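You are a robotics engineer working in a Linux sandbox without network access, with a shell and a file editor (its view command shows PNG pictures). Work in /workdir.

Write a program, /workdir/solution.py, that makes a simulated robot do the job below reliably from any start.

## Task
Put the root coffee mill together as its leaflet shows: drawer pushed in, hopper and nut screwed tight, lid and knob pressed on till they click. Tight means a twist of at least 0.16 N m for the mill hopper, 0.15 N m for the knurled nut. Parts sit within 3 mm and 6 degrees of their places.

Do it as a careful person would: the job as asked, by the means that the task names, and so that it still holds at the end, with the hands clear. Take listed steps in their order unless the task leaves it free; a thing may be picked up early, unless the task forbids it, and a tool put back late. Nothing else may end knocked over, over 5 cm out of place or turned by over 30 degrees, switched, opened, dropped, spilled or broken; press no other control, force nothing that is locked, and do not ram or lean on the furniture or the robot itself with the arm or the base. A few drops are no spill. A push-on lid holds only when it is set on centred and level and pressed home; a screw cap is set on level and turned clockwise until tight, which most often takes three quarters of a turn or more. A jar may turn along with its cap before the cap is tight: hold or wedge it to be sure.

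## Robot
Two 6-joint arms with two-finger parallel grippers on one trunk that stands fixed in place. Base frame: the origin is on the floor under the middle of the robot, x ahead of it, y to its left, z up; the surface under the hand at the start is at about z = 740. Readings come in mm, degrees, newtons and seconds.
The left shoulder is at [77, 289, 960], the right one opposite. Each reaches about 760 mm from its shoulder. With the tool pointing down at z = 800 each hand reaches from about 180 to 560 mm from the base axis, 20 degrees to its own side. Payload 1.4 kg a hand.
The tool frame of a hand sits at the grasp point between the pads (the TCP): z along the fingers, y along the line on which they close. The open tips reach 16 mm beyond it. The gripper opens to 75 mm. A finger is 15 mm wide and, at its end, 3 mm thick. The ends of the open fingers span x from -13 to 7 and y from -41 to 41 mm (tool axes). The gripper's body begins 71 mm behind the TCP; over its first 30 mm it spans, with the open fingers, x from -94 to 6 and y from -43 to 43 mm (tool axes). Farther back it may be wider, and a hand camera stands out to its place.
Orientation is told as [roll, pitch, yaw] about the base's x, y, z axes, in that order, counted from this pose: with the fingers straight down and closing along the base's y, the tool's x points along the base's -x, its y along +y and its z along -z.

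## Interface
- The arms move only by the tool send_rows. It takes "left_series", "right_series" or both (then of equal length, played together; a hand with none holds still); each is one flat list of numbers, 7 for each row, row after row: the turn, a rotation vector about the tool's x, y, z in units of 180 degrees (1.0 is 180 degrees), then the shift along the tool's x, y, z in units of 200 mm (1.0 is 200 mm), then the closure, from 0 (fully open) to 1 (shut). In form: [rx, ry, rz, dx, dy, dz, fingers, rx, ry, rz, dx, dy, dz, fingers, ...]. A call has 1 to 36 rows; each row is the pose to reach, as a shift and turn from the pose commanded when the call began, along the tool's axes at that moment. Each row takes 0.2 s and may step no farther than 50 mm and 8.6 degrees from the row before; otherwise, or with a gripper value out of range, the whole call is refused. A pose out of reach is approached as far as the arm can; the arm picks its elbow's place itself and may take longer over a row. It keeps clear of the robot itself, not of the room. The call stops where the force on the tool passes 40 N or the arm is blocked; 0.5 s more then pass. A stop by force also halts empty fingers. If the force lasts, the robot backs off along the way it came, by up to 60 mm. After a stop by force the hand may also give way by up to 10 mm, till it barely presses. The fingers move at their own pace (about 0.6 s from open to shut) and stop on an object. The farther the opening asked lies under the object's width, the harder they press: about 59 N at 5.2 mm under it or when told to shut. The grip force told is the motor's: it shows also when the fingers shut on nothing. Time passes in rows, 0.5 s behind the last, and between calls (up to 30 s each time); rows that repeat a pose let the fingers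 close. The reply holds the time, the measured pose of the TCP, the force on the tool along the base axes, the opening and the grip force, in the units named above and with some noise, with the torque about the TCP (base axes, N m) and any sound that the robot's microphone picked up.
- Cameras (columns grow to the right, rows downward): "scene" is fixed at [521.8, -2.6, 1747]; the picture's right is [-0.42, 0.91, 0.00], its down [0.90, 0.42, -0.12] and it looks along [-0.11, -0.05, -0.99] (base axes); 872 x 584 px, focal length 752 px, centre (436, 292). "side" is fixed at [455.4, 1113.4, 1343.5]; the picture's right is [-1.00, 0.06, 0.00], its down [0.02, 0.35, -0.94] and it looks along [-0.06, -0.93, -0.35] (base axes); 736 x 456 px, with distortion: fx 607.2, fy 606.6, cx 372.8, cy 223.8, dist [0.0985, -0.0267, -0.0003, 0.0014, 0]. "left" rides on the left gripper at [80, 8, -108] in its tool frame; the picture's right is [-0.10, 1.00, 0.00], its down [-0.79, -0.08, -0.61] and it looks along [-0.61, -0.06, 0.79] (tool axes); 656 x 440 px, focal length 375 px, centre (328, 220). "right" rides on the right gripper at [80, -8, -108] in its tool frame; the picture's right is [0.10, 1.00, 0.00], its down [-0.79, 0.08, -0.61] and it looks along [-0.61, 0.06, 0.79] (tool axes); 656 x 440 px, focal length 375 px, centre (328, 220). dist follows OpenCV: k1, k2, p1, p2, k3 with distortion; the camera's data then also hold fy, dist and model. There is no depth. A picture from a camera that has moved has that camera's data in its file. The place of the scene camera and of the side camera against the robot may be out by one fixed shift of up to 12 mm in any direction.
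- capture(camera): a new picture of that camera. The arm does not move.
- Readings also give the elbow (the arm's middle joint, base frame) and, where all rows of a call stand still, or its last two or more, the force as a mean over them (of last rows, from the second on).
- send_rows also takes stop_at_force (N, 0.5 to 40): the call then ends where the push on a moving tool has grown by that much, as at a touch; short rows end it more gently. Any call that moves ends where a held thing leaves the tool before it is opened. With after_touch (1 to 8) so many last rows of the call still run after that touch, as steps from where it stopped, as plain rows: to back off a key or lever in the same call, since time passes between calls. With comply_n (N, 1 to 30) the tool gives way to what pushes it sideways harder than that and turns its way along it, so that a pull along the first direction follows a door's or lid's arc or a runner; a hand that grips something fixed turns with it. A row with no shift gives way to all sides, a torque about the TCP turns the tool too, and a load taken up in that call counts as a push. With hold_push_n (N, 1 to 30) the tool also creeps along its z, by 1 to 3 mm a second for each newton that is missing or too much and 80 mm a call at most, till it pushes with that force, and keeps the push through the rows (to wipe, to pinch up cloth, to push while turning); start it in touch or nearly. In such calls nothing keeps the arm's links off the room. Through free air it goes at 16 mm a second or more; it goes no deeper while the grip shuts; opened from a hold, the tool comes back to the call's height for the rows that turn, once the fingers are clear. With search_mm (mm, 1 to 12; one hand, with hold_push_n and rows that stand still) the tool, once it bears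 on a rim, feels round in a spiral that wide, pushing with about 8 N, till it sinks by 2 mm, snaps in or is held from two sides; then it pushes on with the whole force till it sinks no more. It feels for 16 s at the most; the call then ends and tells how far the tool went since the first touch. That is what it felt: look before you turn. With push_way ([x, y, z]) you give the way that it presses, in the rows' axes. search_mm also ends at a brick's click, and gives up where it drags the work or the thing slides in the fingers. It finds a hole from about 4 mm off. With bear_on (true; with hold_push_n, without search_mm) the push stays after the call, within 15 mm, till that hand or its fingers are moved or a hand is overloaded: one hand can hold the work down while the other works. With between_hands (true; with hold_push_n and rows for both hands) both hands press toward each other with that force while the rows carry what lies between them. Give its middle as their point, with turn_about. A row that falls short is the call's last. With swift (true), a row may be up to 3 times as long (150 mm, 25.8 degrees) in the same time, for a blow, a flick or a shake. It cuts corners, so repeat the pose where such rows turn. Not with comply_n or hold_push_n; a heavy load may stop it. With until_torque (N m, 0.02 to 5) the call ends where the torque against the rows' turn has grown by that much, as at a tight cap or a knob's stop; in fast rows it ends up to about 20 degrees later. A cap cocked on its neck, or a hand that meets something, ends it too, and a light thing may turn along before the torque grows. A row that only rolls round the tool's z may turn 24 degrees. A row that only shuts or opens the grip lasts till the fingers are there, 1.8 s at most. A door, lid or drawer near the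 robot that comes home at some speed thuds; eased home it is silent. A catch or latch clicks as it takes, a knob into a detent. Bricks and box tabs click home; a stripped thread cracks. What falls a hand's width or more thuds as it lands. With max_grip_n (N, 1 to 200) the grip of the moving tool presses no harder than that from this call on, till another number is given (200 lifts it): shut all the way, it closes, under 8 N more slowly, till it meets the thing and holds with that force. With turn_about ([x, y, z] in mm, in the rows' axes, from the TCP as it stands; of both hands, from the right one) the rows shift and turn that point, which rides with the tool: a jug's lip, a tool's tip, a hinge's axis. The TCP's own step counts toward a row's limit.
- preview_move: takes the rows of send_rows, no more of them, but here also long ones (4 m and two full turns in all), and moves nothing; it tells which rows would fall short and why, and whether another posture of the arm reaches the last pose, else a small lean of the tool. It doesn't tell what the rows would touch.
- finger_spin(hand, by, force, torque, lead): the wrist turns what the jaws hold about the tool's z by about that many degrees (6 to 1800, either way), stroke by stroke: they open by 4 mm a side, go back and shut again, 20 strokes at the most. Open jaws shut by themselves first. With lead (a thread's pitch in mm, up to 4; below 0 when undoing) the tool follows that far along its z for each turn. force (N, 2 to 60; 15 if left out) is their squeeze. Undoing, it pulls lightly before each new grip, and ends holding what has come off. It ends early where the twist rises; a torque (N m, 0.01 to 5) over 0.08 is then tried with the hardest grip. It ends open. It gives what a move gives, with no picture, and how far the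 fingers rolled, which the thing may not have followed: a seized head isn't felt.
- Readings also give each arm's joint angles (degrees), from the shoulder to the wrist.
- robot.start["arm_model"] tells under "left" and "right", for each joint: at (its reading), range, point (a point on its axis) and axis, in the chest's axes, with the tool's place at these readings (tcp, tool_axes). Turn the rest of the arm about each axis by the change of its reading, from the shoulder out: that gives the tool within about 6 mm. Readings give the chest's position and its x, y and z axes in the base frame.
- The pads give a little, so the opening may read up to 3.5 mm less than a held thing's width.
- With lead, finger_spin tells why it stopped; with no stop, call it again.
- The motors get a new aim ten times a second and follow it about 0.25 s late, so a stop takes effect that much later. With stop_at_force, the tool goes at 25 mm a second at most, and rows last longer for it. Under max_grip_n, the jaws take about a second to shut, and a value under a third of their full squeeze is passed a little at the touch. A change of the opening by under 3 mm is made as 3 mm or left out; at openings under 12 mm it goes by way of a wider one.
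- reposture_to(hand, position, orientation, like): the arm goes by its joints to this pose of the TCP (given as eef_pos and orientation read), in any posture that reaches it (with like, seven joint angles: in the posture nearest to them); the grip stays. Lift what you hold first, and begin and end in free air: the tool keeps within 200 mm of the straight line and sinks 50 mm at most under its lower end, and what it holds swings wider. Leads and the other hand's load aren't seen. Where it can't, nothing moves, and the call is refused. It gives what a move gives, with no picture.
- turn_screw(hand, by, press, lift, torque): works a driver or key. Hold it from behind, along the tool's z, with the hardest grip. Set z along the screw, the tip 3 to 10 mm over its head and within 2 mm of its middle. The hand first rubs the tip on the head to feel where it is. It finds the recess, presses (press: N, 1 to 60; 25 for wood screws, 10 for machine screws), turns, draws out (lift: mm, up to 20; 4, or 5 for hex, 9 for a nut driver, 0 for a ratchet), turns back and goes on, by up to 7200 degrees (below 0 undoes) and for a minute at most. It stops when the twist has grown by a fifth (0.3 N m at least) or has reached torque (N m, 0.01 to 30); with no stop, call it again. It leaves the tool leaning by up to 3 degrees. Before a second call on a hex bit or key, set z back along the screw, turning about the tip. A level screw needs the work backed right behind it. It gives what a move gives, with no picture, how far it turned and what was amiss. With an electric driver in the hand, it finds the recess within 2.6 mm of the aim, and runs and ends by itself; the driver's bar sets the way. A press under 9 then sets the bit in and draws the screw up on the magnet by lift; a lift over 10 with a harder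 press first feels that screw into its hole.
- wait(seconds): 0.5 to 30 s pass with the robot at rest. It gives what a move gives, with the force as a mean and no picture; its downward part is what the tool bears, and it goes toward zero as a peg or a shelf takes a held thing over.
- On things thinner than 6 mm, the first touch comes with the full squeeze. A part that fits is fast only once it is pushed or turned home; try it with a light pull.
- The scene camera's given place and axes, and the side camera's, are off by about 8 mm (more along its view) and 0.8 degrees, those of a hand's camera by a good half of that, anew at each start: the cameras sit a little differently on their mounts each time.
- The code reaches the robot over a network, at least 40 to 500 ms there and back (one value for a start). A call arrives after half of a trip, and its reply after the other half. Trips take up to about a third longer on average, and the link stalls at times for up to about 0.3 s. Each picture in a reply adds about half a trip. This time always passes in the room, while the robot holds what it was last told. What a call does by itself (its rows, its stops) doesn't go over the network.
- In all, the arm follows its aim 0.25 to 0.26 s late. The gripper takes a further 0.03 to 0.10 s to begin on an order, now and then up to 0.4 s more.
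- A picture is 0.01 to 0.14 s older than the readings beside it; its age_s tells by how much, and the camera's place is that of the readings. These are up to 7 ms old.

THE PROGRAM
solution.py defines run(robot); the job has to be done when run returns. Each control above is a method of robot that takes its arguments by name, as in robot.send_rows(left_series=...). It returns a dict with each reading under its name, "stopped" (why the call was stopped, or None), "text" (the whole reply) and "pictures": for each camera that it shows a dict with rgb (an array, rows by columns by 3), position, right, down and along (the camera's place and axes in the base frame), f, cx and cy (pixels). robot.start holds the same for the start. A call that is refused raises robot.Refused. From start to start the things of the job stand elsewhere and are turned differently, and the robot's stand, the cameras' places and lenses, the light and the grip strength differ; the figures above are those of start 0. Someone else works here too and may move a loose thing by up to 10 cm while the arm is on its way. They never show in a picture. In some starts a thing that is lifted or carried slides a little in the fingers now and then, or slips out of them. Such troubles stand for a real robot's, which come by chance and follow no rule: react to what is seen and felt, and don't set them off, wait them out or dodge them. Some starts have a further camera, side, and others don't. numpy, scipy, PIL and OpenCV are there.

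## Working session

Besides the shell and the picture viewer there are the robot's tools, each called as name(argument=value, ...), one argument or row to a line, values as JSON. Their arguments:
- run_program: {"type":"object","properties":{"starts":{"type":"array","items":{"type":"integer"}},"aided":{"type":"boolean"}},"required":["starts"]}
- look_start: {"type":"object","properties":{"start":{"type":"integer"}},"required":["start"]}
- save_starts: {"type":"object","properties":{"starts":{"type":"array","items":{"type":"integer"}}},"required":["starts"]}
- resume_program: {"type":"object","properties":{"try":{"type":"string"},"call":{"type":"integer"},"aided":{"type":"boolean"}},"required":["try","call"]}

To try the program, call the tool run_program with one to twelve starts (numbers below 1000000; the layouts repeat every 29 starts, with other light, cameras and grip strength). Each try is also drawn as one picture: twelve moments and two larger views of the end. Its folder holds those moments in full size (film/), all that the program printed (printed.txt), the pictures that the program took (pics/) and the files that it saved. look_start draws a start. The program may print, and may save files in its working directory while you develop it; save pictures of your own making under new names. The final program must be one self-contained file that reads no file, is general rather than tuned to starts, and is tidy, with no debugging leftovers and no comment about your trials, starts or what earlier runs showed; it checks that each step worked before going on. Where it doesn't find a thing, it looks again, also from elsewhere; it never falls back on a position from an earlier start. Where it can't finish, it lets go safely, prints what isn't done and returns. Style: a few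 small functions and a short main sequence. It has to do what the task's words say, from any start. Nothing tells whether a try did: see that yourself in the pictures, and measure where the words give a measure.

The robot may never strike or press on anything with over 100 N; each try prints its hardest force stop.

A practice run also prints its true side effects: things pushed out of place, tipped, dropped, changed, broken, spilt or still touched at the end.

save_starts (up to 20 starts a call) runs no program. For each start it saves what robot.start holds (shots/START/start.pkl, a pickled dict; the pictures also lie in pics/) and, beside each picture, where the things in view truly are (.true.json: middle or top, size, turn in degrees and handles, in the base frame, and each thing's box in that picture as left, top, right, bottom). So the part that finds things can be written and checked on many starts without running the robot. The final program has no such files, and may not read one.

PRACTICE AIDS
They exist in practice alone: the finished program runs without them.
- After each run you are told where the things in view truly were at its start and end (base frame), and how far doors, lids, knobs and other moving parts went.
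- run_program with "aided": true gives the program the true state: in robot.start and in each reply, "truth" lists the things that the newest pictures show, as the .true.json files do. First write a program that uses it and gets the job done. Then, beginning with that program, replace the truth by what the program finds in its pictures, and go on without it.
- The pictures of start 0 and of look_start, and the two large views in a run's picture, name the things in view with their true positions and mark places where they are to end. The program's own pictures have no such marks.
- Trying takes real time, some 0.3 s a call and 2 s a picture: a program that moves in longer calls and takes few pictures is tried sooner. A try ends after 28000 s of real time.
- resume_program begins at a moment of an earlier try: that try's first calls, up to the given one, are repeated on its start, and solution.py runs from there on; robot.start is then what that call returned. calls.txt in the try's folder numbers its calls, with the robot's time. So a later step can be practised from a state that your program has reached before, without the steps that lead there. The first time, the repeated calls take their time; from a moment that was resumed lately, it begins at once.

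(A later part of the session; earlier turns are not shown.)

```bash
cd /workdir; cat src/4_arm.py src/5_bench.py
```

```text
# ---------------------------------------------------------------- the arms

ROW_LIMIT = np.array([45.0, 8.0])
STIFFNESS = np.array([80, 80, 80, 10, 10, 10.0])    # N m per radian
# How far the arm may be from its readings: six joint offsets and the shift of its base.
ERROR_SPREAD = np.array([2, 2, 2, 2, 2, 2, 15, 15, 3.0])


def jacobian(function, x):
    """How a pose follows the entries of x, in base axes."""
    return difference(function(x + 1e-3 * np.eye(len(x))), function(x)).T / 1e-3


def step_sizes(poses):
    """Length and turn of each step of a path."""
    steps = to_vector(inv(poses[:-1]) @ poses[1:])
    return np.c_[norm(steps[:, :3], axis=1), norm(steps[:, 3:], axis=1)]


def sag(q):
    """How far the command has to lie beyond the joints to hold them at these angles."""
    upper_arm, hand = np.sin(np.radians([q[..., 1], q[..., 1:4].sum(-1)]))[..., None]
    return upper_arm * (0, -0.66, 0, 0, 0, 0) + hand * (0, 0, 0, -0.5, 0, 0) + (0, 0.15, -0.25, 0.15, 0, 0)


def resample(path, marks, places):
    return np.stack([np.interp(places, marks, joint) for joint in path.T], -1)


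class Arm:
    """An arm with its readings, the estimate of its errors, and moves that make up for its friction."""

    def __init__(self, robot, side):
        self.robot, self.side = robot, side
        self.errors, self.doubt = np.zeros(len(ERROR_SPREAD)), np.diag(ERROR_SPREAD ** 2)
        self.closure, self.mount, self.clicks = 0.0, MOUNT[side], 0
        self.read(robot.start)
        self.seen_at = self.command = self.q
        self.command_doubt, self.cut_short, self.mishaps = 0.1, None, []
        self.other, self.caution = None, np.zeros(6)

    def read(self, reply):
        side = self.side
        sign = 1 if side == 'right' else -1
        q = np.delete(reply[side + '_joint angles'], 2) * (sign, 1, 1, 1, -sign, sign) + (0, 0, 0, 0, 90 * sign, 0)
        follow = jacobian(lambda angles: forward(side, angles), q)[:3]
        missing = reply[side + '_eef_pos'] - forward(side, q)[:3, 3]
        self.q = q + follow.T @ np.linalg.solve(follow @ follow.T + np.eye(3), missing)
        self.gap, self.twist, self.reply = reply[side + '_finger_gap'], reply[side + '_ft_torque'][2], reply
        self.clicks += any(sound in str(reply.get('heard')) for sound in ('snap', 'click'))

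    def pose_at(self, q, errors=None):
        """True TCP pose at these joint readings."""
        errors = self.errors if errors is None else errors
        return shift(*errors[..., 6:9].T) @ forward(self.side, q + errors[..., :6])

    def joints_for(self, poses):
        return inverse(self.side, shift(*-self.errors[6:9]) @ poses) - self.errors[:6]

    @property
    def pose(self):
        return self.pose_at(self.q)

    @property
    def rest(self):
        """The command that keeps the arm where it is."""
        return self.q + sag(self.q)

    @property
    def limits(self):
        """The range of the readings. A joint that truly lies beyond its reading meets its stop earlier."""
        beyond = 1.7 * self.errors[:6]
        return JOINT_LOW + np.maximum(-beyond, 0) + self.caution, JOINT_HIGH - np.maximum(beyond, 0) - self.caution

    def room_to_limits(self, q):
        low, high = self.limits
        return np.minimum(q - low, high - q).min(-1)

    def play(self, aims, **options):
        """Commands joint angles, one row each unless they lie too far apart. Tells why if the call is cut short."""
        aims = np.vstack([self.command, aims])
        marks = np.r_[0, np.cumsum(np.ceil((step_sizes(forward(self.side, aims)) / ROW_LIMIT).max(1) + 1e-6))]
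        poses = forward(self.side, resample(aims, marks, np.arange(marks[-1] + 1)))
        self.command = aims[-1]
        for begin in range(0, len(poses) - 1, 36):
            moves = to_vector(inv(poses[begin]) @ poses[begin + 1:begin + 37])
            rows = np.c_[moves[:, 3:] / 180, moves[:, :3] / 200, np.full(len(moves), self.closure)]
            reply = self.robot.send_rows(**{self.side + '_series': rows.ravel().tolist()}, **options)
            self.read(reply)
            self.other.read(reply)
            if reply['stopped'] or 'out of reach' in reply['text']:
                for arm in (self, self.other) if reply['stopped'] else (self,):
                    arm.command, arm.command_doubt = arm.rest, 4.0
                self.caution[3:] = min(self.caution[3] + 3 * ('at its end' in reply['text']), 12)
                self.cut_short = reply['stopped'] or 'out of reach'
                return self.cut_short
        return None

    def tremor(self, rows):
        """A fading to and fro of the command, about as wide as the joints' friction, which keeps them from sticking."""
        reach = norm(self.pose[:2, 3] - SHOULDER[self.side][:2])
        fading = np.interp(np.arange(rows), (rows - 13, rows - 2, rows - 1), (1.3, 0.9, 0))
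        signs = (-1.0) ** (np.arange(rows)[::-1] + 1 >> 1)
        return np.outer(fading * signs, (0.35, 0.5 + 0.0021 * reach, -0.95, 0.85, 0.75, 0.55))

    def follow(self, path, speed=30.0, free=True):
        """Follows joint angles at so many mm a row. A move that ends free shows where the command truly is."""
        if self.cut_short and not self.play(self.command + self.tremor(10)):
            self.command, self.cut_short = self.rest, None
        path = np.vstack([self.command, path + sag(np.array(path))])
        path = resample(path, np.arange(len(path)), np.linspace(0, len(path) - 1, 4 * len(path) - 3))
        marks = np.r_[0, np.cumsum((step_sizes(forward(self.side, path)) / (speed, speed / 4.5)).max(1) + 1e-6)]
        count = int(marks[-1]) + 2
        pace = np.r_[np.minimum(np.minimum(np.arange(count), np.arange(count)[::-1]) + 1, 3), np.zeros(12)]
        aims = resample(path, marks, marks[-1] * np.cumsum(pace) / pace.sum())
        rows = len(aims) if speed < 15 else 13
        aims[-rows:] += self.tremor(rows)
        if self.play(aims):
            raise Trouble(f'the {self.side} arm did not arrive: {self.cut_short}')
        self.command_doubt += 0.03 ** 2 + (0.005 * abs(path[-1] - path[0]).max()) ** 2
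        if free:
            miss = self.rest - self.command
            self.command_doubt += 0.3 * max(np.mean(miss ** 2) - 0.3 ** 2, 0)
            share = self.command_doubt / (self.command_doubt + 0.3 ** 2)
            self.command, self.command_doubt = self.command + share * miss, (1 - share) * self.command_doubt

    def move(self, goal, point=np.eye(4), speed=8.0, free=True):
        """Moves a frame on the tool straight to a goal."""
        start = self.pose @ point
        way = to_vector(inv(start) @ goal)
        poses = np.array([start @ from_vector(way * share) for share in np.linspace(0.2, 1, 5)])
        path = self.joints_for(poses @ inv(point))
        if self.room_to_limits(path[-1]) < -3:
            raise Trouble(f'a pose is out of reach of the {self.side} arm')
        self.follow(path, speed, free)

    def trunk_overlap(self, pose):
        """How far a TCP pose lies within the zone before the robot's shelf from which it cannot rise straight."""
        return max(230 - pose[0, 3] + self.errors[6], 0) * (pose[2, 3] < 920 and abs(pose[1, 3]) < 450)

    def raised(self, pose, heights, elbow=38):
        """Joint angles with a pose lifted by these heights: off the trunk, and drawn in where the elbow gets too straight."""
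        outward, heights = pose[:2, 3] - SHOULDER[self.side][:2], np.array(heights)[:, None]
        pull = -np.outer(outward / norm(outward), np.arange(0, 300, 2))
        push = np.clip(0.7 * heights, 0, self.trunk_overlap(pose))
        q = self.joints_for(shift(pull[0] + push, pull[1], heights) @ pose)
        elbow = max(min(self.joints_for(pose)[2] - 0.1, elbow), JOINT_LOW[2])
        return np.clip(q[np.arange(len(q)), (q[..., 2] >= elbow).argmax(1)], *self.limits)

    def lift(self, height, over=None):
        """Rises slowly to a height over a pose, by default the present one."""
        over = self.pose if over is None else over
        self.follow(self.raised(over, np.linspace((self.pose - over)[2, 3], height, 6)[1:], 0), speed=8)

    def is_at(self, goal, within, point=np.eye(4)):
        """Whether a frame on the tool is at a goal: sideways, in height and in angle."""
        error = difference(goal, self.pose @ point)
        return norm(error[:2]) < within[0] and abs(error[2]) < within[1] and norm(error[3:]) < within[2]

    def settle(self, goal, within):
        for count in range(4):
            if not self.is_at(goal, within):
                self.move(goal)
            if count and not self.is_at(goal, (8, 12, 6)):
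                self.command_doubt = 4.0
                raise Trouble(f'the {self.side} hand is held up')

    def preload(self, force, point=np.eye(4)):
        """How far the command must lie beyond the joints for a frame on the tool to push with a force."""
        levers = jacobian(lambda q: self.pose_at(q) @ point, self.q)[:3] * np.degrees(1e-3)
        return np.degrees(force @ levers / STIFFNESS)

    def lean(self, force, point):
        """Pushes with a frame on the tool, trembling so that it does not stick."""
        if self.play(self.rest + self.preload(force, point) + self.tremor(12)):
            raise Trouble(f'the {self.side} arm was stopped: {self.cut_short}')

    def relax(self):
        """Takes the strain out of a hand that is in touch."""
        self.play(np.linspace(self.command, self.rest, 4)[1:])

    def set_gap(self, gap, **options):
        self.closure = float(np.clip(1 - gap / 75, 0, 1))
        self.play([self.command] * 2, **options)

    def reluctance(self, poses):
        """A cost for TCP poses that are like those at which something went wrong."""
        return sum(4 * np.exp(-((poses - pose)[..., :3, :] ** 2).sum(-2) @ (12, 12, 12, 60.0 ** -2))
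                   for pose in self.mishaps)

    def look(self):
        """A picture of the hand camera, placed by the present estimate."""
        view = HandView(self.robot.capture(camera=self.side)['pictures'][self.side], self.mount, self.gap)
        view.pose = self.pose @ self.mount
        return view

    def calibrate_camera(self):
        """Finds how the camera sits on the hand from the outline of the fingers."""
        view = View(self.robot.capture(camera=self.side)['pictures'][self.side], MOUNT[self.side])
        edges = np.vstack([line(a, b) for finger in fingers(self.gap) for a, b in zip(finger[:5], finger[1:6])])
        found = fit(view, edges, np.eye(4), spread(4.5, 3, 5.5, 0.25, 0.25, 0.25))
        self.mount = inv(found.pose) @ MOUNT[self.side]
        return found.support

    def appearance(self, pose):
        """How a thing at this pose seems to move with each of the arm's errors."""
        moved = self.pose @ inv(self.pose_at(self.q, self.errors + 1e-3 * np.eye(len(self.errors)))) @ pose
        return to_vector(inv(pose) @ moved).T / 1e-3

    def doubt_of(self, pose):
        follow = self.appearance(pose)
        return follow @ self.doubt @ follow.T

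    def observe(self, view, shape, pose, freedom, others=(), guess=None, least=0.3):
        """Fits a thing that is at this pose but for its freedom, and corrects the errors, the view and that pose.

        Returns None if the picture does not confirm the thing.
        """
        travelled, self.seen_at = min(abs(self.q - self.seen_at).max(), 60), self.q
        self.doubt[:6, :6] += np.eye(6) * (0.07 ** 2 + (0.01 * travelled) ** 2)
        found = fit(view, shape, pose if guess is None else guess, self.doubt_of(pose) + freedom, others)
        if found.support < least:
            return None
        in_tool, start, offset = inv(self.pose) @ found.pose, self.errors, np.zeros(6)
        noise = inv(found.certainty / 3 + 1e-4 * np.eye(6))
        for _ in range(3):
            follow, now = self.appearance(pose), pose @ from_vector(offset)
            gain = inv(follow @ self.doubt @ follow.T + freedom + noise)
            miss = to_vector(inv(now) @ self.pose @ in_tool) + follow @ (self.errors - start) + offset
            self.errors, offset = start + self.doubt @ follow.T @ gain @ miss, freedom @ gain @ miss
        self.doubt -= self.doubt @ follow.T @ gain @ follow @ self.doubt
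        view.pose = self.pose @ self.mount
        return pose @ from_vector(offset)


# ---------------------------------------------------------------- what is where

KEYED = ('drawer', 'crank')    # the other parts are round
PERIOD = {'drawer': 360, 'crank': 360, 'spindle': 90}    # the spindle stands in a square block
MILL_FROM_ABOVE = BODY[:1] + LUGS + BODY[1:]
MILL_BLOCK = [BODY[0], Box('wood', (-50, 50), (-50, 50), (0, 80)), BODY[-1], *LUGS]
CRANK_WALL = [Box('iron', (10, 74), (-6.2, 6.2), (-153, 1)), *SHAPES['crank']]
SPINDLE_IN_BLOCK, IN_BLOCK = BLOCK + [Round('steel', (30, 105), (5, 4))], shift(z=2)
# How parts can come to lie, as (roll, dip).
STANCES = {'drawer': [(0, 0), (90, 0), (180, 0), (-90, 0), (0, -90)], 'crank': [(0, 0), (90, 0), (180, 13), (-90, 0)],
           'spindle': [(0, 0), (0, 95), (0, 78)], 'spacer': [(0, 0), (0, 90)],
           'burr': [(0, 0), (0, 90), (0, 180)], 'hopper': [(0, 0), (0, 90), (0, 180)]}
# Where the parts belong, in the mill's frame.
HOMES = {'drawer': shift(19, 0, 11.2), 'spindle': shift(z=64.2), 'burr': shift(z=80), 'hopper': shift(z=80),
         'lid': shift(z=125), 'spacer': shift(z=142.7), 'crank': upright(0, 0, 152.8, 90), 'nut': shift(z=161),
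         'knob': shift(0, PIN, 160.5)}


def yaws(period=360, step=15):
    return spin('z', np.arange(0, period or 1, step))


def stances(name):
    """All ways in which a part can lie on the table."""
    turns = []
    for roll, dip in STANCES.get(name, [(0, dip) for dip in range(0, 181, 30)]):
        count = 18 if name in KEYED or name == 'spindle' and dip else max(1, round(14 * np.sin(np.radians(dip))))
        turns.append(yaws(360, 360 / count) @ spin('x', roll) @ spin('y', dip))
    return np.concatenate(turns)


def tumbling(name, pose, place, turn):
    """Freedom of a part that may tip over on the table, in its own axes."""
    follow = np.eye(6)
    follow[:3] = np.c_[pose[:3, :3].T, -np.radians(np.cross(np.eye(3), middle_of(SHAPES[name]))).T]
    return follow @ spread(place, place, place / 3, turn, turn, turn if name in KEYED else 0.01) @ follow.T


def on_table(name, pose, place, turn):
    """Freedom of a part on the table."""
    if stands(pose):
        return spread(place, place, 0.2, 0.1, 0.1, turn if name in PERIOD else 0.01)
    return tumbling(name, pose, place, turn)


def centre(name, pose):
    return apply(pose, [middle_of(SHAPES[name])])[0]


def table_room(poses, hand):
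    """Spare room under the hand at these TCP poses; the fingertips may touch the table."""
    local, needed = hand
    return (poses[..., 2, :3] @ local.T + poses[..., 2, 3:] - TABLE - needed)[..., local[:, 2] < 0].min(-1)


def teeth(view, pose, others):
    """Evidence that the burr's teeth show at the top of this pose and not at its bottom, from -2 to 2."""
    evidence, angle = 0, np.linspace(0, 2 * np.pi, 144, endpoint=False)
    for sign, z in ((1, 16), (-1, 0)):
        rings = np.array([apply(pose, circle(radius, z, count=144)[:, :3]) for radius in (13, 14, 15)])
        facing = sign * pose[:3, 2] @ (view.pose[:3, 3] - pose[:3, 3]) / norm(view.pose[:3, 3] - pose[:3, 3])
        if facing > 0.25 and (view.sees(rings[1]) & ~hidden(rings[1], view.pose[:3, 3], others)).mean() > 0.5:
            light = np.log(view.sample(view.rgb.mean(2), view.pixels(rings)) + 10)
            ripple = abs(light @ np.exp(1j * TEETH * angle)).max() / 72
            evidence += sign * np.clip(ripple / 0.14 - 1, -1, 1)
    return evidence


def rank(name, view, options, others, turn, touched):
    """Fits a part on the table from each (score, pose, ...); gives (score, pose, support), best first.

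    A part that the hands have not touched most likely stands.
    """
    shape, ranked = SHAPES[name], []
    for score, pose, *_ in options:
        found = fit(view, shape, likeness(view, shape, pose, 14)[1], tumbling(name, pose, 3, turn), others)
        middle = centre(name, found.pose)
        level = centre(name, resting(shape, middle, found.pose))[2]
        pose = resting(shape, view.on_level(view.pixels(middle[None]), level)[0], found.pose)
        score += (found.support - 0.22) * found.count * (1 if not stands(pose) else 1.1 if touched else 2.5)
        score += 40 * teeth(view, found.pose, others) if name == 'burr' else 0
        ranked.append((score, pose, found.support))
    return sorted(ranked, key=first, reverse=True)


def likely_stances(name, view, place):
    """(score, pose) for the ways in which a part may lie at a place: those that match its colours, and the level ones."""
    shape = SHAPES[name]
    matches = sorted((likeness(view, shape, pose, 10) for pose in resting(shape, place, stances(name))), key=first)
    return [(0, pose) for k, (_, pose) in enumerate(matches[::-1]) if k < 24 or name not in KEYED and abs(pose[2, 2]) > 0.99]


def holds_spindle(view, block):
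    freedom = spread(0.7, 0.7, 0.5, 0.7, 0.7, 0.1)
    return fit(view, SHAPES['spindle'], block @ IN_BLOCK, freedom, [(BLOCK, block)]).support > 0.22


def find_mill(views):
    """Its drawer side is the one toward the robot."""
    for view in views:
        for score, mill in search(view, MILL_FROM_ABOVE, (480, 0), 560, yaws(180))[:1]:
            if score > 0.3:
                return mill if mill[:2, 0] @ mill[:2, 3] < 0 else mill @ spin('z', 180)
    raise Trouble('the mill was not found')


def find_leaflet(view, mill):
    """The big bright sheet that leans back behind the mill."""
    light = cv2.GaussianBlur(np.log(view.rgb.mean(2) + 6), (0, 0), 1)
    bright = (light > np.median(light[view.colours()['table'] > 0.8]) + 0.35).astype(np.float32)
    bright = cv2.GaussianBlur(bright, (0, 0), 3) - 0.4
    sheet = np.array([(0, y, z) for y in range(-200, 201, 25) for z in range(10, 320, 30)])
    border = np.array([(0, y, -14) for y in range(-200, 201, 10)]
                      + [(0, y, z) for y in (-224, 224) for z in range(10, 320, 15)])
    best = mill @ shift(-200)
    for step, count in ((20, 12), (5, 3)):
        offsets = step * np.arange(-count, count + 1)
        x, y, yaw = (grid.ravel() for grid in np.meshgrid(offsets, offsets, step * np.arange(-4, 5) / 4))
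        poses = best @ shift(x, y) @ spin('z', yaw)
        inside, outside = (view.sample(bright, view.pixels(apply(poses @ LEAFLET_LEAN, points))).mean(1)
                           for points in (sheet, border))
        best = poses[np.argmax(inside - 0.5 * outside)]
    return best @ LEAFLET_LEAN


class Bench:
    """Poses of the mill, of its parts and of what stands around them. Doubtful parts have to be sought."""

    def __init__(self, overview, mill):
        self.overview, self.mill, self.leaflet, self.trunk = overview, mill, find_leaflet(overview, mill), TRUNK_POSE
        self.loose, self.fitted, self.block, self.guard = {}, {}, None, None
        self.doubtful, self.touched = set(SHAPES), set()
        self.survey(SHAPES)
        self.still = cv2.dilate(self.claimed(overview), np.ones((15, 15))) == 0    # pixels that never showed a part

    def put(self, name, pose):
        """Notes a part on the table; a standing spindle is in its block."""
        self.loose[name] = upright(*pose[:2, 3], yaw=yaw_of(pose)) if stands(pose) else pose
        if name == 'spindle' and stands(pose):
            self.block, self.loose[name] = self.loose[name], self.loose[name] @ IN_BLOCK
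        self.doubtful.discard(name)

    def stayed(self, name, before):
        """Whether a loose part still has about this pose. One that has moved may also have tipped over."""
        moved = difference(self.loose[name], before)
        if norm(moved[:3]) > 12 and name != 'spindle':
            self.doubtful.add(name)
        return norm(moved[:3]) <= 12 and abs(wrap(moved[5], PERIOD.get(name, 360))) < 15

    def home(self, name):
        """Where a part belongs now: the crank follows the spindle's square, and the knob the crank's pin."""
        home = self.mill @ HOMES[name]
        if name == 'crank' and 'spindle' in self.fitted:
            return upright(*home[:3, 3], yaw_of(self.fitted['spindle']))
        if name == 'knob' and 'crank' in self.fitted:
            return upright(*apply(self.fitted['crank'], [(PIN, 0, 22)])[0, :2], home[2, 3])
        return home

    def things(self, without=()):
        """(shape, pose) of everything that is known, by name."""
        things = {name: (SHAPES[name], pose) for name, pose in {**self.loose, **self.fitted}.items()}
        things.update(mill=(BODY + LUGS, self.mill), leaflet=(LEAFLET, self.leaflet), trunk=(TRUNK, self.trunk))
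        if self.block is not None:
            things['block'] = BLOCK, self.block
        if self.guard is not None:
            things['guard'] = SHUT_HAND, self.guard.pose
        return {name: thing for name, thing in things.items() if name not in without}

    def assembly(self, names):
        """The mill with these fitted parts as one shape."""
        return BODY + [Placed(SHAPES[name], inv(self.mill) @ self.fitted[name]) for name in names]

    def about_axis(self, angle):
        """A turn about the spindle."""
        return self.mill @ spin('z', angle) @ inv(self.mill)

    def distances(self, points, without=()):
        """Each thing's name with how far the points are from it; what lies under an overhang counts as solid."""
        flat = points.reshape(-1, 3)
        for name, (shape, pose) in self.things(without).items():
            shape = MILL_BLOCK if name == 'mill' else CRANK_WALL if name == 'crank' and name in self.fitted else shape
            corners = apply(pose, corners_of(shape))
            near = np.flatnonzero(flat[:, 2] < corners[:, 2].max() + 44)
            near = near[((flat[near] > corners.min(0) - 44) & (flat[near] < corners.max(0) + 44)).all(1)]
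            local, distance = apply(inv(pose), flat[near]), np.full(len(flat), 60.0)
            distance[near] = np.min([distance[near]] + [solid.distance(local) for solid in shape], 0)
            yield name, distance.reshape(points.shape[:-1])

    def room(self, poses, hand, without=()):
        """Spare room between the hand at these TCP poses and each thing."""
        room = {name: (distance - hand[1]).min(-1) for name, distance in self.distances(apply(poses, hand[0]), without)}
        return room if 'table' in without else {**room, 'table': table_room(poses, hand)}

    def bare_spots(self):
        """Places on the table around the mill, each with the radius that is bare there."""
        steps = np.arange(-400, 401, 4.0)
        grid = np.dstack([*np.meshgrid(self.mill[0, 3] + steps, self.mill[1, 3] + steps), np.full((201, 201), TABLE)])
        table = self.overview.sample(self.overview.colours()['table'], self.overview.pixels(grid))
        bare = cv2.morphologyEx((table > 0.4).astype(np.uint8), cv2.MORPH_CLOSE, np.ones((3, 3)))
        radius = 4 * cv2.distanceTransform(np.pad(bare, 1), cv2.DIST_L2, 3)[1:-1, 1:-1]
        return grid[::6, ::6].reshape(-1, 3), radius[::6, ::6].ravel()

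    def claimed(self, view, without=()):
        """The pixels of the things whose place is sure."""
        image = np.zeros_like(view.blind)
        for shape, pose in self.things([*without, *self.doubtful, 'trunk', 'leaflet']).values():
            paint(view, shape, pose, image)
        return image

    def survey(self, names):
        """Looks for these doubtful parts standing on the table; the likeliest finds claim their pixels first."""
        view = self.overview
        claimed = self.claimed(view, ['block'] * ('spindle' in names))
        shapes = {name: SPINDLE_IN_BLOCK if name == 'spindle' else SHAPES[name] for name in names}
        finds = [(score, name, pose) for name, shape in shapes.items()
                 for score, pose in search(view, shape, self.mill[:2, 3], 440, yaws(PERIOD.get(name)), claimed)]
        for score, name, pose in sorted(finds, key=first, reverse=True):
            drawn = silhouette(view, shapes[name], pose)
            if score > 0.45 and name in self.doubtful and (claimed[drawn] > 0).mean() < 0.4:
                claimed |= drawn
                self.put(name, pose)

    def update(self, view):
        """Takes in a new scene picture, and looks anew for the parts whose pixels have changed."""
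        changed, self.overview = view.changes(self.overview), view
        self.still &= cv2.dilate(cv2.erode(changed.astype(np.uint8), np.ones((3, 3))), np.ones((13, 13))) == 0
        moved = {name: pose for name, pose in self.loose.items() for drawn in [silhouette(view, SHAPES[name], pose)]
                 if name not in self.doubtful and changed[drawn].sum() > 0.2 * drawn.sum()}
        self.doubtful.update(moved)
        self.survey([name for name in moved if stands(moved[name])])
        for name, before in moved.items():
            self.stayed(name, before)

    def is_free(self, places):
        """Whether no thing whose place is sure takes up these places."""
        return np.all([distance > (20 if thing == 'trunk' else 0)
                       for thing, distance in self.distances(places, self.doubtful)], 0)

    def is_hidden(self, places):
        """Whether the scene camera has no clear view of these places."""
        view, points = self.overview, (places[:, None] + circle(8, 0, count=4)[:, :3]).reshape(-1, 3)
        things = [*self.things(self.doubtful).values(), (PARKED_ARMS, self.trunk)]
        return (hidden(points, view.pose[:3, 3], things) | ~view.sees(points)).reshape(-1, 4).any(1)

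    def has_changed(self, places):
        """Whether the scene camera has ever seen a part or a change at these places."""
        return self.overview.sample(self.still.astype(np.uint8), self.overview.pixels(places), outside=1)[:, 0] == 0

    def sightings(self, view, name, near, radius):
        """Poses in which a view may show a doubtful part. One that never fell may be anywhere, but it stands."""
        def plausible(score, pose):
            place = centre(name, pose)[None]
            least = 0.2 if self.has_changed(place) else 0.3 if self.is_hidden(place) else 0.5 if stands(pose) else 1
            return score > least and self.is_free(place)

        shape, turns, without = SHAPES[name], stances(name), []
        if name == 'spindle' and name not in self.touched:
            shape, turns, without = SPINDLE_IN_BLOCK, yaws(90), ['block']
        claimed = self.claimed(view, without) | (self.still if view is self.overview else 0)
        return [find[1] for find in search(view, shape, near, radius, turns, claimed) if plausible(*find)][:2]

    def hiding_places(self, near):
        """Free places around the mill, first those that the scene camera cannot see, and those near a point."""
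        steps = np.arange(-320, 321, 20)
        places = apply(self.mill, [(x, y, 8) for x in steps for y in steps if np.hypot(x, y) < 330])
        places = places[self.is_free(places) & (places[:, 0] > 220)]
        return places[np.argsort(norm(places - near, axis=1) - 150 * self.is_hidden(places))]
```

```bash
cd /workdir; cat src/6_plan.py
```

```text
# ---------------------------------------------------------------- choosing grips and ways

# Leans of the hand as (pitch about its closing line, tilt of that line).
LEANS = np.array([(pitch, 0) for pitch in np.arange(-30, 61, 7.5)])
FINE_LEANS = np.array([(pitch, tilt) for pitch in np.arange(-35, 63, 2.5) for tilt in (-12, 0, 12)])
HOOK_LEANS = np.array([(pitch, tilt) for pitch in np.arange(-30, 63, 2.5) for tilt in range(-36, 37, 12)])
TIPPINGS = np.array([spin('x', roll) @ spin('y', dip) for roll in range(-45, 46, 15) for dip in range(-115, 116, 5)])
RELEASES = (-64, 66, 18), (-54, 60, 9), (-36, 60, 1), (-26, 46, 1), (-16, 36, 1)    # the hand's pitch from, to; fall
TOPPLING = {'lid': 76, 'burr': 52, 'spacer': 52, 'nut': 48, 'drawer': 45, 'hopper': 40}    # tilts from which parts fall upright
CAPS, FIRST_STROKE = ('hopper', 'nut'), 45
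DRAWER_GRIP_STOP = shift(29, 0, 1.8)    # this far from its home the fingers have to let the drawer go
ARRIVAL = {'spindle': 100, 'knob': 194}    # heights at which parts arrive over their homes, if not over the spindle
OVER_SPINDLE = 184
FINGERTIP = shift(-8, 0, 13)
IN_THE_WAY, DETOUR = 8.0, 2.5
WARINESS = {'trunk': 12, 'leaflet': -5}    # more or less room than usual


@dataclass(frozen=True)
class Hold:
    """Where the fingertips take a part: height over its base, width there, place along its x, and headings."""
    tip: float
    width: float
    x: float = 0.0
    headings: tuple = (0,)
    fits: bool = True    # whether the part can be fitted with this hold, or only moved
    cost: float = 0.0
    aside: float = 0.0    # how far one finger sweeps the part to the hand's middle

    @property
    def opening(self):
        return self.width and min(self.width + 14 + 2 * abs(self.aside), 75)

    def tools(self, leans):
        """TCP poses in the part's frame, for each lean toward each heading."""
        pitch, tilt = np.repeat(leans, len(self.headings), 0).T
        tip = self.tip + self.width / 2 * abs(np.sin(np.radians(tilt)))
        corner = np.where(pitch < -10, -8.5, 6), 0, np.where(pitch < -10, 13.5, 16)
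        ahead = np.where(pitch < -10, -3, 5 - pitch / 9)
        return (shift(self.x, 0, tip) @ spin('z', np.tile(self.headings, len(leans))) @ shift(y=self.aside)
                @ spin('x', tilt) @ shift(-ahead) @ spin('y', -pitch) @ DOWN @ inv(shift(*corner)))


HOLDS = {'drawer': [Hold(10, 58, 28.7, (0, 180)), Hold(25.5, 6, 28.7, (90, 270)), Hold(18, 4, -47, (90, 270), False),
                    Hold(16, 50, -33, (0, 180), False)],
         'spindle': [Hold(55, 12)], 'burr': [Hold(7, 38)], 'hopper': [Hold(22, 58), Hold(35, 58, fits=False)],
         'lid': [Hold(10.5, 26)], 'spacer': [Hold(1.5, 22)], 'nut': [Hold(3.5, 25)], 'knob': [Hold(11, 24)],
         'crank': [Hold(1, 20, 0, (0, 180)), Hold(9.5, 6, 65.5, (90, 270), False)]}
SWEEPS = {'burr': 11, 'lid': 17, 'spacer': 18, 'nut': 18, 'knob': 14}    # for parts in a tight corner
HOOKS = {'burr': 10, 'hopper': 42, 'lid': 14, 'spacer': 5.5}    # heights at which shut fingertips catch in a ring
WAISTS = {'drawer': slice(4), 'spindle': slice(2, 3), 'crank': slice(4, 5)}    # solids to take when they lie


def grips(name, pose, leans):
    """Holds with their TCP poses in the part's frame. A part that lies is taken across its level axes, or a bit askew."""
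    if stands(pose):
        sweeps = [replace(HOLDS[name][0], fits=False, cost=9, aside=sign * SWEEPS[name])
                  for sign in (-1, 1) if name in SWEEPS]
        return [(hold, hold.tools(leans)) for hold in HOLDS[name] + sweeps]
    found, waist = [], SHAPES[name][WAISTS.get(name, slice(None))]
    on_its_head = name not in KEYED and tilt_of(pose) > 165
    for skew, axis in product((0,) if on_its_head else (0, 22, 45, 67, 90), (1, 2)):
        frame = inv(pose) @ upright(*apply(pose, [middle_of(waist)])[0, :2], yaw=bearing(pose[:3, axis]) - 90)
        _, across, up = apply(inv(frame), corners_of(waist)).T
        stout = skew < 30 or np.ptp(apply(inv(frame @ spin('z', skew)), corners_of(waist))[:, 1]) < np.ptp(across) + 7
        if stout and abs(pose[2, axis]) < 0.35 and np.ptp(corners_of(SHAPES[name])[:, axis]) < 62:
            headings = tuple(range(0, 360, 15) if on_its_head else {-skew, skew, 180 - skew, 180 + skew})
            tip = max(up.mean() - 6, up.max() - 25, 1.5)
            hold = Hold(tip, np.ptp(across), 0, headings, name == 'spindle' and not skew, min(skew / 3, 14 + skew / 30))
            found.append((hold, frame @ hold.tools(leans[leans[:, 1] == 0])))
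    return found


def twins(name, step=15):
    """The turns that leave a standing part as it was."""
    return yaws(None if name in KEYED else 360, step)


@dataclass
class Carry:
    """A way to take a part and put it down: the TCP pose in the part's frame, and the part's goal."""
    cost: float = np.inf
    name: str = ''
    arm: Arm = None
    hold: Hold = None
    tool: np.ndarray = None
    goal: np.ndarray = None
    fits: bool = False    # whether the goal is on the mill


@dataclass
class Stroke:
    """A way to turn a cap: the TCP pose in the frame of its home where a stroke begins, and the angle."""
    cost: float
    arm: Arm
    tool: np.ndarray
    angle: float
    stop: np.ndarray = None    # the other hand's TCP pose, if it has to stop the crank


def cheapest(options):
    return min(options, key=lambda option: option.cost, default=Carry())


class Planner:
    """Rates grips and ways by the arms' reach and the room around the hand."""

    def __init__(self, bench, arms):
        self.bench, self.arms = bench, arms

    def nearest_arm(self, place):
        return min(self.arms, key=lambda arm: norm(place[:2] - SHOULDER[arm.side][:2]))

    def room(self, arm, poses, gap, without=()):
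        """Spare room between each thing and an arm with its TCP at these poses."""
        forearms = shift_by(arm.errors[6:9]) @ forearm(arm.side, arm.joints_for(poses) + arm.errors[:6])
        under = np.min([*self.bench.room(forearms, FOREARM_POINTS, [*without, 'table']).values()], 0)
        return {**self.bench.room(poses, hand_points(gap, arm.mount), without), 'forearm': np.where(under > 10, 60, under)}

    def rate(self, arm, poses, gap, way, without):
        """Cost of TCP poses and of a straight way from them."""
        poses = np.array([shift(*share * np.array(way)) @ poses for share in np.linspace(0, 1, int(norm(way) / 45) + 2)])
        q = arm.joints_for(poses)
        reach, q = arm.room_to_limits(q).min(0), q[0]
        cost = ((q[..., 4] / 70) ** 2 + (q[..., 5] / 110) ** 2 + 4 * np.maximum(1 - reach / 24, 0) ** 2
                + np.maximum(80 - q[..., 2], 0) / 40 + arm.reluctance(poses[0]) + np.where(reach < 3, np.inf, 0))
        for thing, room in self.room(arm, poses[:, reach >= 3], gap, without).items():
            room = room.min(0) - WARINESS.get(thing, 0)
            cramped = 2 * np.maximum(1 - room / 8, 0) ** 2
            if thing in self.bench.loose and thing != 'spindle':
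                cost[reach >= 3] += np.where(room < 0, IN_THE_WAY, cramped)
            else:
                cramped *= (room < 0) | (thing not in self.bench.fitted)
                cost[reach >= 3] += np.where(room < -8, np.inf, cramped + 1.5 * np.maximum(-2 - room, 0) ** 2)
        return cost

    def rate_held(self, name, arm, hold, poses, way=(0, 0, 3)):
        """Cost of holding a part with the TCP at these poses; a steep hand sees and works best."""
        pitch, tilt = np.degrees(np.arcsin(np.clip([-poses[..., 2, 0], poses[..., 2, 1]], -1, 1)))
        return self.rate(arm, poses, hold.opening, way, [name]) + (pitch / 35) ** 2 + (pitch < -1) + (tilt / 24) ** 2

    def seats(self, name):
        """Poses in which a part can be fitted, and the way to where it arrives."""
        home = self.bench.home(name)
        if name == 'drawer':
            return (home @ DRAWER_GRIP_STOP)[None], 60 * home[:3, 0]
        way = (ARRIVAL.get(name, OVER_SPINDLE) + TABLE - home[2, 3]) * UP
        return home @ (yaws(360, 90) if name == 'crank' else twins(name)), way

    def rate_seating(self, name, arm, hold, tools):
        """For each grip, the cost of its best seat and that seat. A cap is turned at once."""
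        seats, way = self.seats(name)
        cost = self.rate_held(name, arm, hold, seats @ tools[:, None], way)
        cost = np.mean([np.roll(cost, turn, 1) for turn in range(FIRST_STROKE // 15 + 1 if name in CAPS else 1)], 0)
        return cost.min(1), seats[cost.argmin(1)]

    def seatings(self, name):
        """For each arm and hold that can fit a standing part: the TCP poses in its frame, and their costs."""
        options = [(arm, hold, hold.tools(LEANS)) for arm in self.arms for hold in HOLDS[name] if hold.fits]
        return [(*option, self.rate_seating(name, *option)[0]) for option in options]

    def after_detour(self, name):
        """About what fitting a part costs if it is first set down at a handy place."""
        return min(cost.min() for *_, cost in self.seatings(name)) + 2 * DETOUR

    def takings(self, name, leans, step=15):
        """For each arm and hold, the TCP poses in the part's frame that can take it, and their costs."""
        pose = self.bench.loose[name]
        turns = twins(name, step) if stands(pose) else np.eye(4)[None]
        way = (22 if name == 'spindle' and stands(pose) else 3) * UP
        least = np.inf
        for (hold, tools), arm in product(grips(name, pose, leans), self.arms):
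            if hold.cost > 8 and least < hold.cost + 3:
                break
            cost = np.vstack([self.rate_held(name, arm, hold, pose @ turns @ some[:, None], way)
                              for some in np.array_split(tools, len(tools) // 20 + 1)])
            cost += hold.cost + 15 * abs((pose @ tools)[:, 2, 1:2])
            order, least = np.argsort(cost.min(1))[:np.isfinite(cost.min(1)).sum()], min(least, cost.min())
            if len(order):
                yield arm, hold, (turns[cost.argmin(1)] @ tools)[order], cost.min(1)[order]

    def least_taking(self, name, loose, fitted, *fineness):
        """The cost of the best grip on a part if the parts stood like this."""
        bench = copy(self.bench)
        bench.loose, bench.fitted = loose, fitted
        return min((cost[0] for *_, cost in Planner(bench, self.arms).takings(name, *fineness)), default=np.inf)

    def direct(self, name):
        """The best carry from the table to the seat."""
        best = Carry()
        for arm, hold, tools, taking in self.takings(name, LEANS):
            if hold.fits:
                seating, seats = self.rate_seating(name, arm, hold, tools)
                k = np.argmin(taking + seating)
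                best = cheapest([best, Carry(taking[k] + seating[k], name, arm, hold, tools[k], seats[k], True)])
        return best

    def free_spots(self, name, keep_free):
        """Bare places on the table for a part, the handiest first."""
        bench, shape = self.bench, SHAPES[name]
        size = norm(corners_of(shape) - middle_of(shape), axis=1).max()
        spots, bare = bench.bare_spots()
        around = spots[:, None] + circle(size, 5, count=8)[:, :3]
        room = np.min([distance.min(1) for _, distance in bench.distances(around, [name])], 0)
        free = norm(spots[:, None, :2] - keep_free[:, :2], axis=2).min(1, initial=1e3)
        margin = 8 if stands(bench.loose[name]) else 28
        spots = spots[(bare > size + margin) & (room > margin + 8) & (free > size + 15)]
        reach = np.min([norm(spots[:, :2] - SHOULDER[arm.side][:2], axis=1) for arm in self.arms], 0)
        order = np.argsort(abs(reach - 380) + 0.5 * norm(spots - bench.loose[name][:3, 3], axis=1))
        return spots[order[::len(order) // 50 + 1]]

    def rate_later(self, name, poses, seatings):
        """Cost of the way to the seat from where a part would stand, turned in each of the yaws."""
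        costs = [self.rate_held(name, arm, hold, poses @ tools[cost < 30, None], 3 * UP) + cost[cost < 30, None]
                 for arm, hold, tools, cost in seatings]
        return np.vstack(costs).min(0 if name in KEYED else None, initial=30)

    def rate_lying(self, name, poses):
        """A guess of the work that is left with a part let go like this: it is best taken leaning toward its foot."""
        hands = shift_by(poses[..., :3, 3]) @ spin('z', bearing(poses[..., :2, 2])) @ spin('y', 30) @ DOWN
        reach, tilt = np.max([arm.room_to_limits(arm.joints_for(hands)) for arm in self.arms], 0), tilt_of(poses)
        lying = (tilt > TOPPLING.get(name, 25)) * (8 + np.clip(6 - reach / 5, 0, 10))
        return lying + np.interp(tilt, (0, 86, 98, 180), (0, 17, 32, 48))

    def tipped(self, name, arm, hold, tools):
        """For each grip, the turns in which the hand can let a part go, as it lies or nearer upright, and how far it falls."""
        pose = self.bench.loose[name]
        if stands(pose):
            return np.tile(np.eye(4), (len(tools), 1, 1, 1)), np.zeros((len(tools), 1))
        turns = TIPPINGS @ (spin('z', 90 - bearing((pose @ tools)[:, :2, 1])) @ pose)[:, None]
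        hands = resting(SHAPES[name], (0, 0), turns) @ tools[:, None]
        pitch = np.degrees(np.arctan2(-hands[..., 2, 0], -hands[..., 2, 2]))
        falls = np.maximum(3 - table_room(hands, hand_points(hold.opening, arm.mount)), 0) * (tilt_of(TIPPINGS) > 1)
        cost = tilt_of(turns) + np.degrees(np.arcsin(abs(TIPPINGS[:, 2, 1]))) / 2 + falls / 2
        picks = [(cost + 999 * ((pitch < low) | (pitch > high) | (falls > most))).argmin(1) for low, high, most in RELEASES]
        picks = np.c_[(np.full(len(tools), tilt_of(TIPPINGS).argmin()), *picks * (name != 'spindle'))]
        return tuple(options[np.arange(len(tools))[:, None], picks] for options in (turns, falls))

    def aside(self, name, keep_free):
        """The best carry to a bare spot, counting the later way from there to the seat."""
        shape, lies, best, takings = SHAPES[name], not stands(self.bench.loose[name]), Carry(), []
        for arm, hold, tools, cost in self.takings(name, FINE_LEANS, 4):
            some = slice(None, None, len(tools) // 16 + 1) if lies else slice(12)
            takings.append((arm, hold, tools[some], cost[some], *self.tipped(name, arm, hold, tools[some])))
        seatings = [] if lies else self.seatings(name)
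        for count, spot in enumerate(self.free_spots(name, keep_free) if takings else ()):
            later = 0 if lies else self.rate_later(name, resting(shape, spot, yaws()), seatings)
            for arm, hold, tools, taking, turns, falls in takings:
                goals = shift(z=falls[..., None]) @ resting(shape, spot, yaws() @ turns[:, :, None])
                cost = (taking[:, None, None] + self.rate_held(name, arm, hold, goals @ tools[:, None, None])
                        + DETOUR + later + lies * self.rate_lying(name, goals) + falls[..., None] / 6)
                k = np.unravel_index(cost.argmin(), cost.shape)
                best = cheapest([best, Carry(cost[k], name, arm, hold, tools[k[0]], goals[k])])
            if count > 10 and best.cost < count:
                break
        return cheapest([best, *self.drags(name)]) if best.cost > 35 and name in HOOKS and not lies else best

    def drags(self, name):
        """Ways to draw a ring out of a corner, with the shut fingertips in its hole."""
        bench, pose, hold = self.bench, self.bench.loose[name], Hold(HOOKS[name], 0)
        every = np.vstack(twins(name, 4) @ hold.tools(HOOK_LEANS)[:, None])
        for arm in self.arms:
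            cost = np.hstack([self.rate(arm, pose @ some, 0, 3 * UP, [name]) for some in np.array_split(every, 20)])
            tools = every[cost.argsort()[:30]]
            for way in circle(50, 0, count=16)[:, :3]:
                cost, goal = self.rate(arm, pose @ tools, 0, way, [name]), shift_by(way) @ pose
                swept = apply(shift_by(np.outer((0.5, 1), way)) @ pose, corners_of(SHAPES[name]))
                if cost.min() < 60 and all(room.min() > 2 for _, room in bench.distances(swept, [name])):
                    later = self.least_taking(name, {**bench.loose, name: goal}, bench.fitted, FINE_LEANS, 8)
                    yield Carry(cost.min() + min(later, 40) + 4 * DETOUR, name, arm, hold, tools[cost.argmin()], goal)

    def blockers(self, carry):
        """The loose parts in the way of a carry, and the points near the table that it needs free."""
        bench, hand = self.bench, hand_points(carry.hold.opening, carry.arm.mount)
        way = self.seats(carry.name)[1] if carry.fits else 3 * UP
        poses = np.array([bench.loose[carry.name], carry.goal, shift(*way / 2) @ carry.goal, shift(*way) @ carry.goal])
        room, points = bench.room(poses @ carry.tool, hand), np.vstack(apply(poses @ carry.tool, hand[0]))
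        return {thing for thing in bench.loose if room[thing].min() < 0}, points[points[:, 2] < TABLE + 60]

    def hemmed_in(self, name):
        """Whether a loose part will be hard to take once the mill is built up, and harder than now."""
        bench, earlier = self.bench, list(HOMES)[:min(list(HOMES).index(name), 6)]
        later = {name: bench.loose[name]}, {thing: bench.home(thing) for thing in earlier}
        now = {thing: bench.loose[thing] for thing in (name, 'spindle')}, bench.fitted
        if name == 'spindle' or name in bench.doubtful or self.least_taking(name, *later, LEANS) < 7:
            return False
        later, now = (self.least_taking(name, *parts, FINE_LEANS, 4) for parts in (later, now))
        return later > max(now + 1, 7)

    def next_carry(self, name):
        """What to move next so that a part gets to its seat: the part itself, or what is in its way."""
        bench, keep_free = self.bench, np.zeros((0, 3))
        if name == 'drawer':
            keep_free = apply(bench.mill, [(x, y, 12) for x in range(55, 170, 10) for y in range(-30, 31, 10)])
        in_front = {thing for thing, room in bench.distances(keep_free) if thing in bench.loose and (room < 8).any()}
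        early = next(filter(self.hemmed_in, list(bench.loose)), None) if name == 'spindle' else None
        carry, waiting = self.aside(early, keep_free) if early else self.direct(name), [early or name]
        if carry.cost > self.after_detour(name) and not early and not (name == 'spindle' and stands(bench.loose[name])):
            carry = cheapest([carry, self.aside(name, keep_free)])
        while carry.cost < np.inf:
            blockers, points = self.blockers(carry)
            blockers = (blockers | (in_front if carry.fits else set())) - {'spindle', *waiting}
            if not blockers:
                return carry
            waiting.append(min(blockers))
            keep_free = np.vstack([keep_free, points])
            carry = self.aside(waiting[-1], keep_free)
        raise Trouble(f'there is no way to take the {waiting[-1]}')

    def regrip(self, name):
        """The best way to take hold of a part again that sits on the mill."""
        pose = self.bench.fitted[name]
        goals, hold = upright(*pose[:3, 3], yaw_of(pose)) @ twins(name), HOLDS[name][0]
        tools, options = hold.tools(LEANS), []
        for arm in self.arms:
            cost = self.rate_held(name, arm, hold, goals @ tools[:, None], 25 * UP)
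            tool, goal = np.unravel_index(cost.argmin(), cost.shape)
            options.append(Carry(cost.min(), name, arm, hold, tools[tool], goals[goal], True))
        if cheapest(options).cost == np.inf:
            raise Trouble(f'there is no way to take the {name} again')
        return cheapest(options)

    def drawer_push(self):
        """The arm and the TCP pose with which open fingers touch the shut drawer: its front, or sideways its knob."""
        mill = self.bench.mill
        pitch, turn = (grid.ravel() for grid in np.meshgrid(range(30, 61, 5), (0, -15, 15)))
        tools, extra = [upright(50.5, 0, 30, 180 + turn) @ spin('y', -pitch) @ DOWN @ inv(FINGERTIP)], [abs(turn) / 5]
        for sign in (-1, 1):
            pitch = np.arange(0, 41, 5)
            tools.append(upright(67.5, 0, 29, 90 * sign) @ spin('y', -pitch) @ DOWN @ shift(5, -20 * sign, -3))
            extra.append(2 + pitch / 20)
        tools, extra = mill @ np.vstack(tools), np.hstack(extra)
        cost = np.array([self.rate(arm, tools, 30, 45 * mill[:3, 0], ['drawer']) + extra for arm in self.arms])
        if cost.min() == np.inf:
            raise Trouble('there is no way to push the drawer')
        arm, tool = np.unravel_index(cost.argmin(), cost.shape)
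        return self.arms[arm], tools[tool]

    def rate_turning(self, name):
        """TCP poses in the frame of a cap's home by lean and heading, and their cost for each arm."""
        hold = HOLDS[name][0]
        tools = yaws() @ hold.tools(LEANS[LEANS[:, 0] >= 0])[:, None]
        poses = self.bench.home(name) @ tools
        return tools, np.array([self.rate_held(name, arm, hold, poses, 20 * UP) for arm in self.arms])

    def widest_stroke(self, tools, cost, stop=None):
        steps = np.arange(2, 9)
        along = np.array([np.roll(cost, step, -1) for step in range(steps[-1] + 1)])
        total = np.array([(along[:step + 1].mean(0) + along[:step + 1].max(0)) / 2 + 30 / step for step in steps])
        step, arm, lean, heading = np.unravel_index(total.argmin(), total.shape)
        return Stroke(total.min(), self.arms[arm], tools[lean, heading], 15 * steps[step], stop)

    def stroke(self, name):
        stroke = self.widest_stroke(*self.rate_turning(name))
        if stroke.cost == np.inf:
            raise Trouble(f'there is no way to turn the {name}')
        return stroke

    def crank_stop(self):
        """A stroke for the nut with the other hand's shut fingers in the crank's way, but not in the camera's."""
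        bench, (tools, turning) = self.bench, self.rate_turning('nut')
        place, turn, pitch = (grid.ravel() for grid in np.meshgrid(range(0, 360, 12), (-25, 0, 25), (60, 72, 84)))
        places = upright(*bench.fitted['crank'][:3, 3], yaw_of(bench.fitted['crank']) + place)
        stops = [places @ upright(60, aside, 13, 180 + turn) @ spin('y', -pitch) @ DOWN for aside in (10, -20)]
        costs = np.array([self.rate(arm, stops[0], 0, 30 * UP, ['crank']) + abs(turn) / 15 for arm in self.arms])
        costs[:, abs(wrap(place + 9)) < 30] = np.inf
        points, needed = hand_points(HOLDS['nut'][0].opening, self.arms[0].mount)
        sight = line(points[-1], (0, 0, 10), 20)[:, :3]
        points, needed = apply(bench.home('nut') @ tools, np.vstack([points, sight])), np.r_[needed, 0 * sight[:, 0]]
        best = Stroke(np.inf, None, None, 0)
        for other, stop in np.argwhere(costs < 7):
            local = np.vstack([apply(inv(poses[stop]), points.reshape(-1, 3)) for poses in stops])
            distance = np.min([solid.distance(local) for solid in SHUT_HAND], 0).reshape(2, *points.shape[:3])
            room = (distance - needed).min((0, 3))
            cost = turning + costs[other, stop] + np.where(room < 8, np.inf, 4 * np.maximum(1 - room / 26, 0))
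            cost[other] = np.inf
            best = cheapest([best, self.widest_stroke(tools, cost, stops[0][stop])])
        if best.cost == np.inf:
            raise Trouble('there is no way to hold the crank')
        return best

    def handy_crank_direction(self):
        """The direction of the crank, from the leaflet's, in which the knob is best pressed on."""
        bench, crank, costs = self.bench, self.bench.fitted['crank'], {}
        for angle in range(-180, 180, 15):
            bench.fitted['crank'] = bench.about_axis(angle) @ bench.mill @ HOMES['crank']
            costs[angle] = min(self.direct('knob').cost, self.after_detour('knob')) + abs(angle) / 150
        bench.fitted['crank'] = crank
        return min(costs, key=costs.get)

    def headroom(self, arm, pose, least):
        """How high the hand has to be over a pose to stay well clear of the mill from there on up."""
        heights, bench = least + np.arange(0, 120, 10), self.bench
        room = bench.room(shift(z=heights) @ pose, hand_points(arm.gap, arm.mount))
        cramped = np.min([room[thing] for thing in ('mill', *bench.fitted)], 0) < 12
        return heights[cramped].max(initial=least - 10) + 10

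    def route(self, arm, goal, load):
        """Joint path up, across and down to a pose, as low as leaves room for an arm that trails below it.

        load are the held part's points in tool axes.
        """
        points, needed = hand_points(arm.gap, arm.mount)
        hand = np.vstack([points, load]), np.r_[needed, np.ones(len(load))]
        ends, best = (arm.pose, goal), (-np.inf, None)
        for level, elbow in product(max(end[2, 3] for end in ends) + np.arange(0, 281, 20), (38, 0)):
            up, down = (arm.raised(end, np.linspace(0, level - end[2, 3], 6), elbow) for end in ends)
            path = np.vstack([up[1:-1], np.linspace(up[-1], down[-1], 30), down[-2::-1]])
            poses = arm.pose_at(np.vstack([arm.q, path]))
            gone = np.r_[0, np.cumsum(step_sizes(poses) @ (1, 2))]
            ramps = 0.12 * np.array([gone, gone[-1] - gone])
            poses[5:-5, 2, 3] -= np.minimum(ramps.min(0), 18)[5:-5]
            room = np.min([*self.bench.room(poses, hand).values(), apply(poses, hand[0])[..., 2].min(1) - TABLE - 20], 0)
            wanted = np.minimum((room[[0, -1], None] + ramps).min(0), 18)
            best = max(best, ((room - wanted).min(), path), key=first)
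            if best[0] > -2:
                break
        return best[1]

    def viewpoint(self, arm, target, distance, without=(), side=0):
        """The steepest pose from which the hand camera has a free view of a point, turned by about side."""
        heading = bearing(target - SHOULDER[arm.side])
        turn, pitch, far = (grid.ravel() for grid in np.meshgrid(range(-60, 61, 15), range(-20, 60, 5), (1, 1.3, 1.6)))
        poses = spin('z', heading + turn) @ spin('y', -pitch) @ DOWN
        aimed = apply(poses @ arm.mount, far[:, None, None] * distance * np.array([0, -0.2, 1]))[:, 0]
        poses = shift_by(target - aimed) @ poses
        room = np.min([*self.room(arm, poses, arm.gap).values()], 0)
        q = arm.joints_for(poses)
        good = (room > 22) & (arm.room_to_limits(q) > 5) & (poses[:, 2, 3] > TABLE + 70)
        cost = abs(pitch) / 30 + abs(turn - side) / 30 + 2 * far + np.maximum(50 - q[:, 2], 0) / 15
        wary = 22 + 1.5 * np.sqrt(np.trace(arm.doubt_of(shift_by(target))[:3, :3]))
        cost += arm.reluctance(poses) + 10 * np.maximum(1 - room / wary, 0)
        around = target + circle(15, 0, count=8)[:, :3]
        covered = [hidden(around, eye, self.bench.things(without).values()).mean()
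                   for eye in (poses[good] @ arm.mount)[:, :3, 3]]
        if not covered:
            raise OutOfReach(f'the {arm.side} hand cannot look there')
        return poses[good][np.argmin(cost[good] + 8 * np.array(covered))]
```

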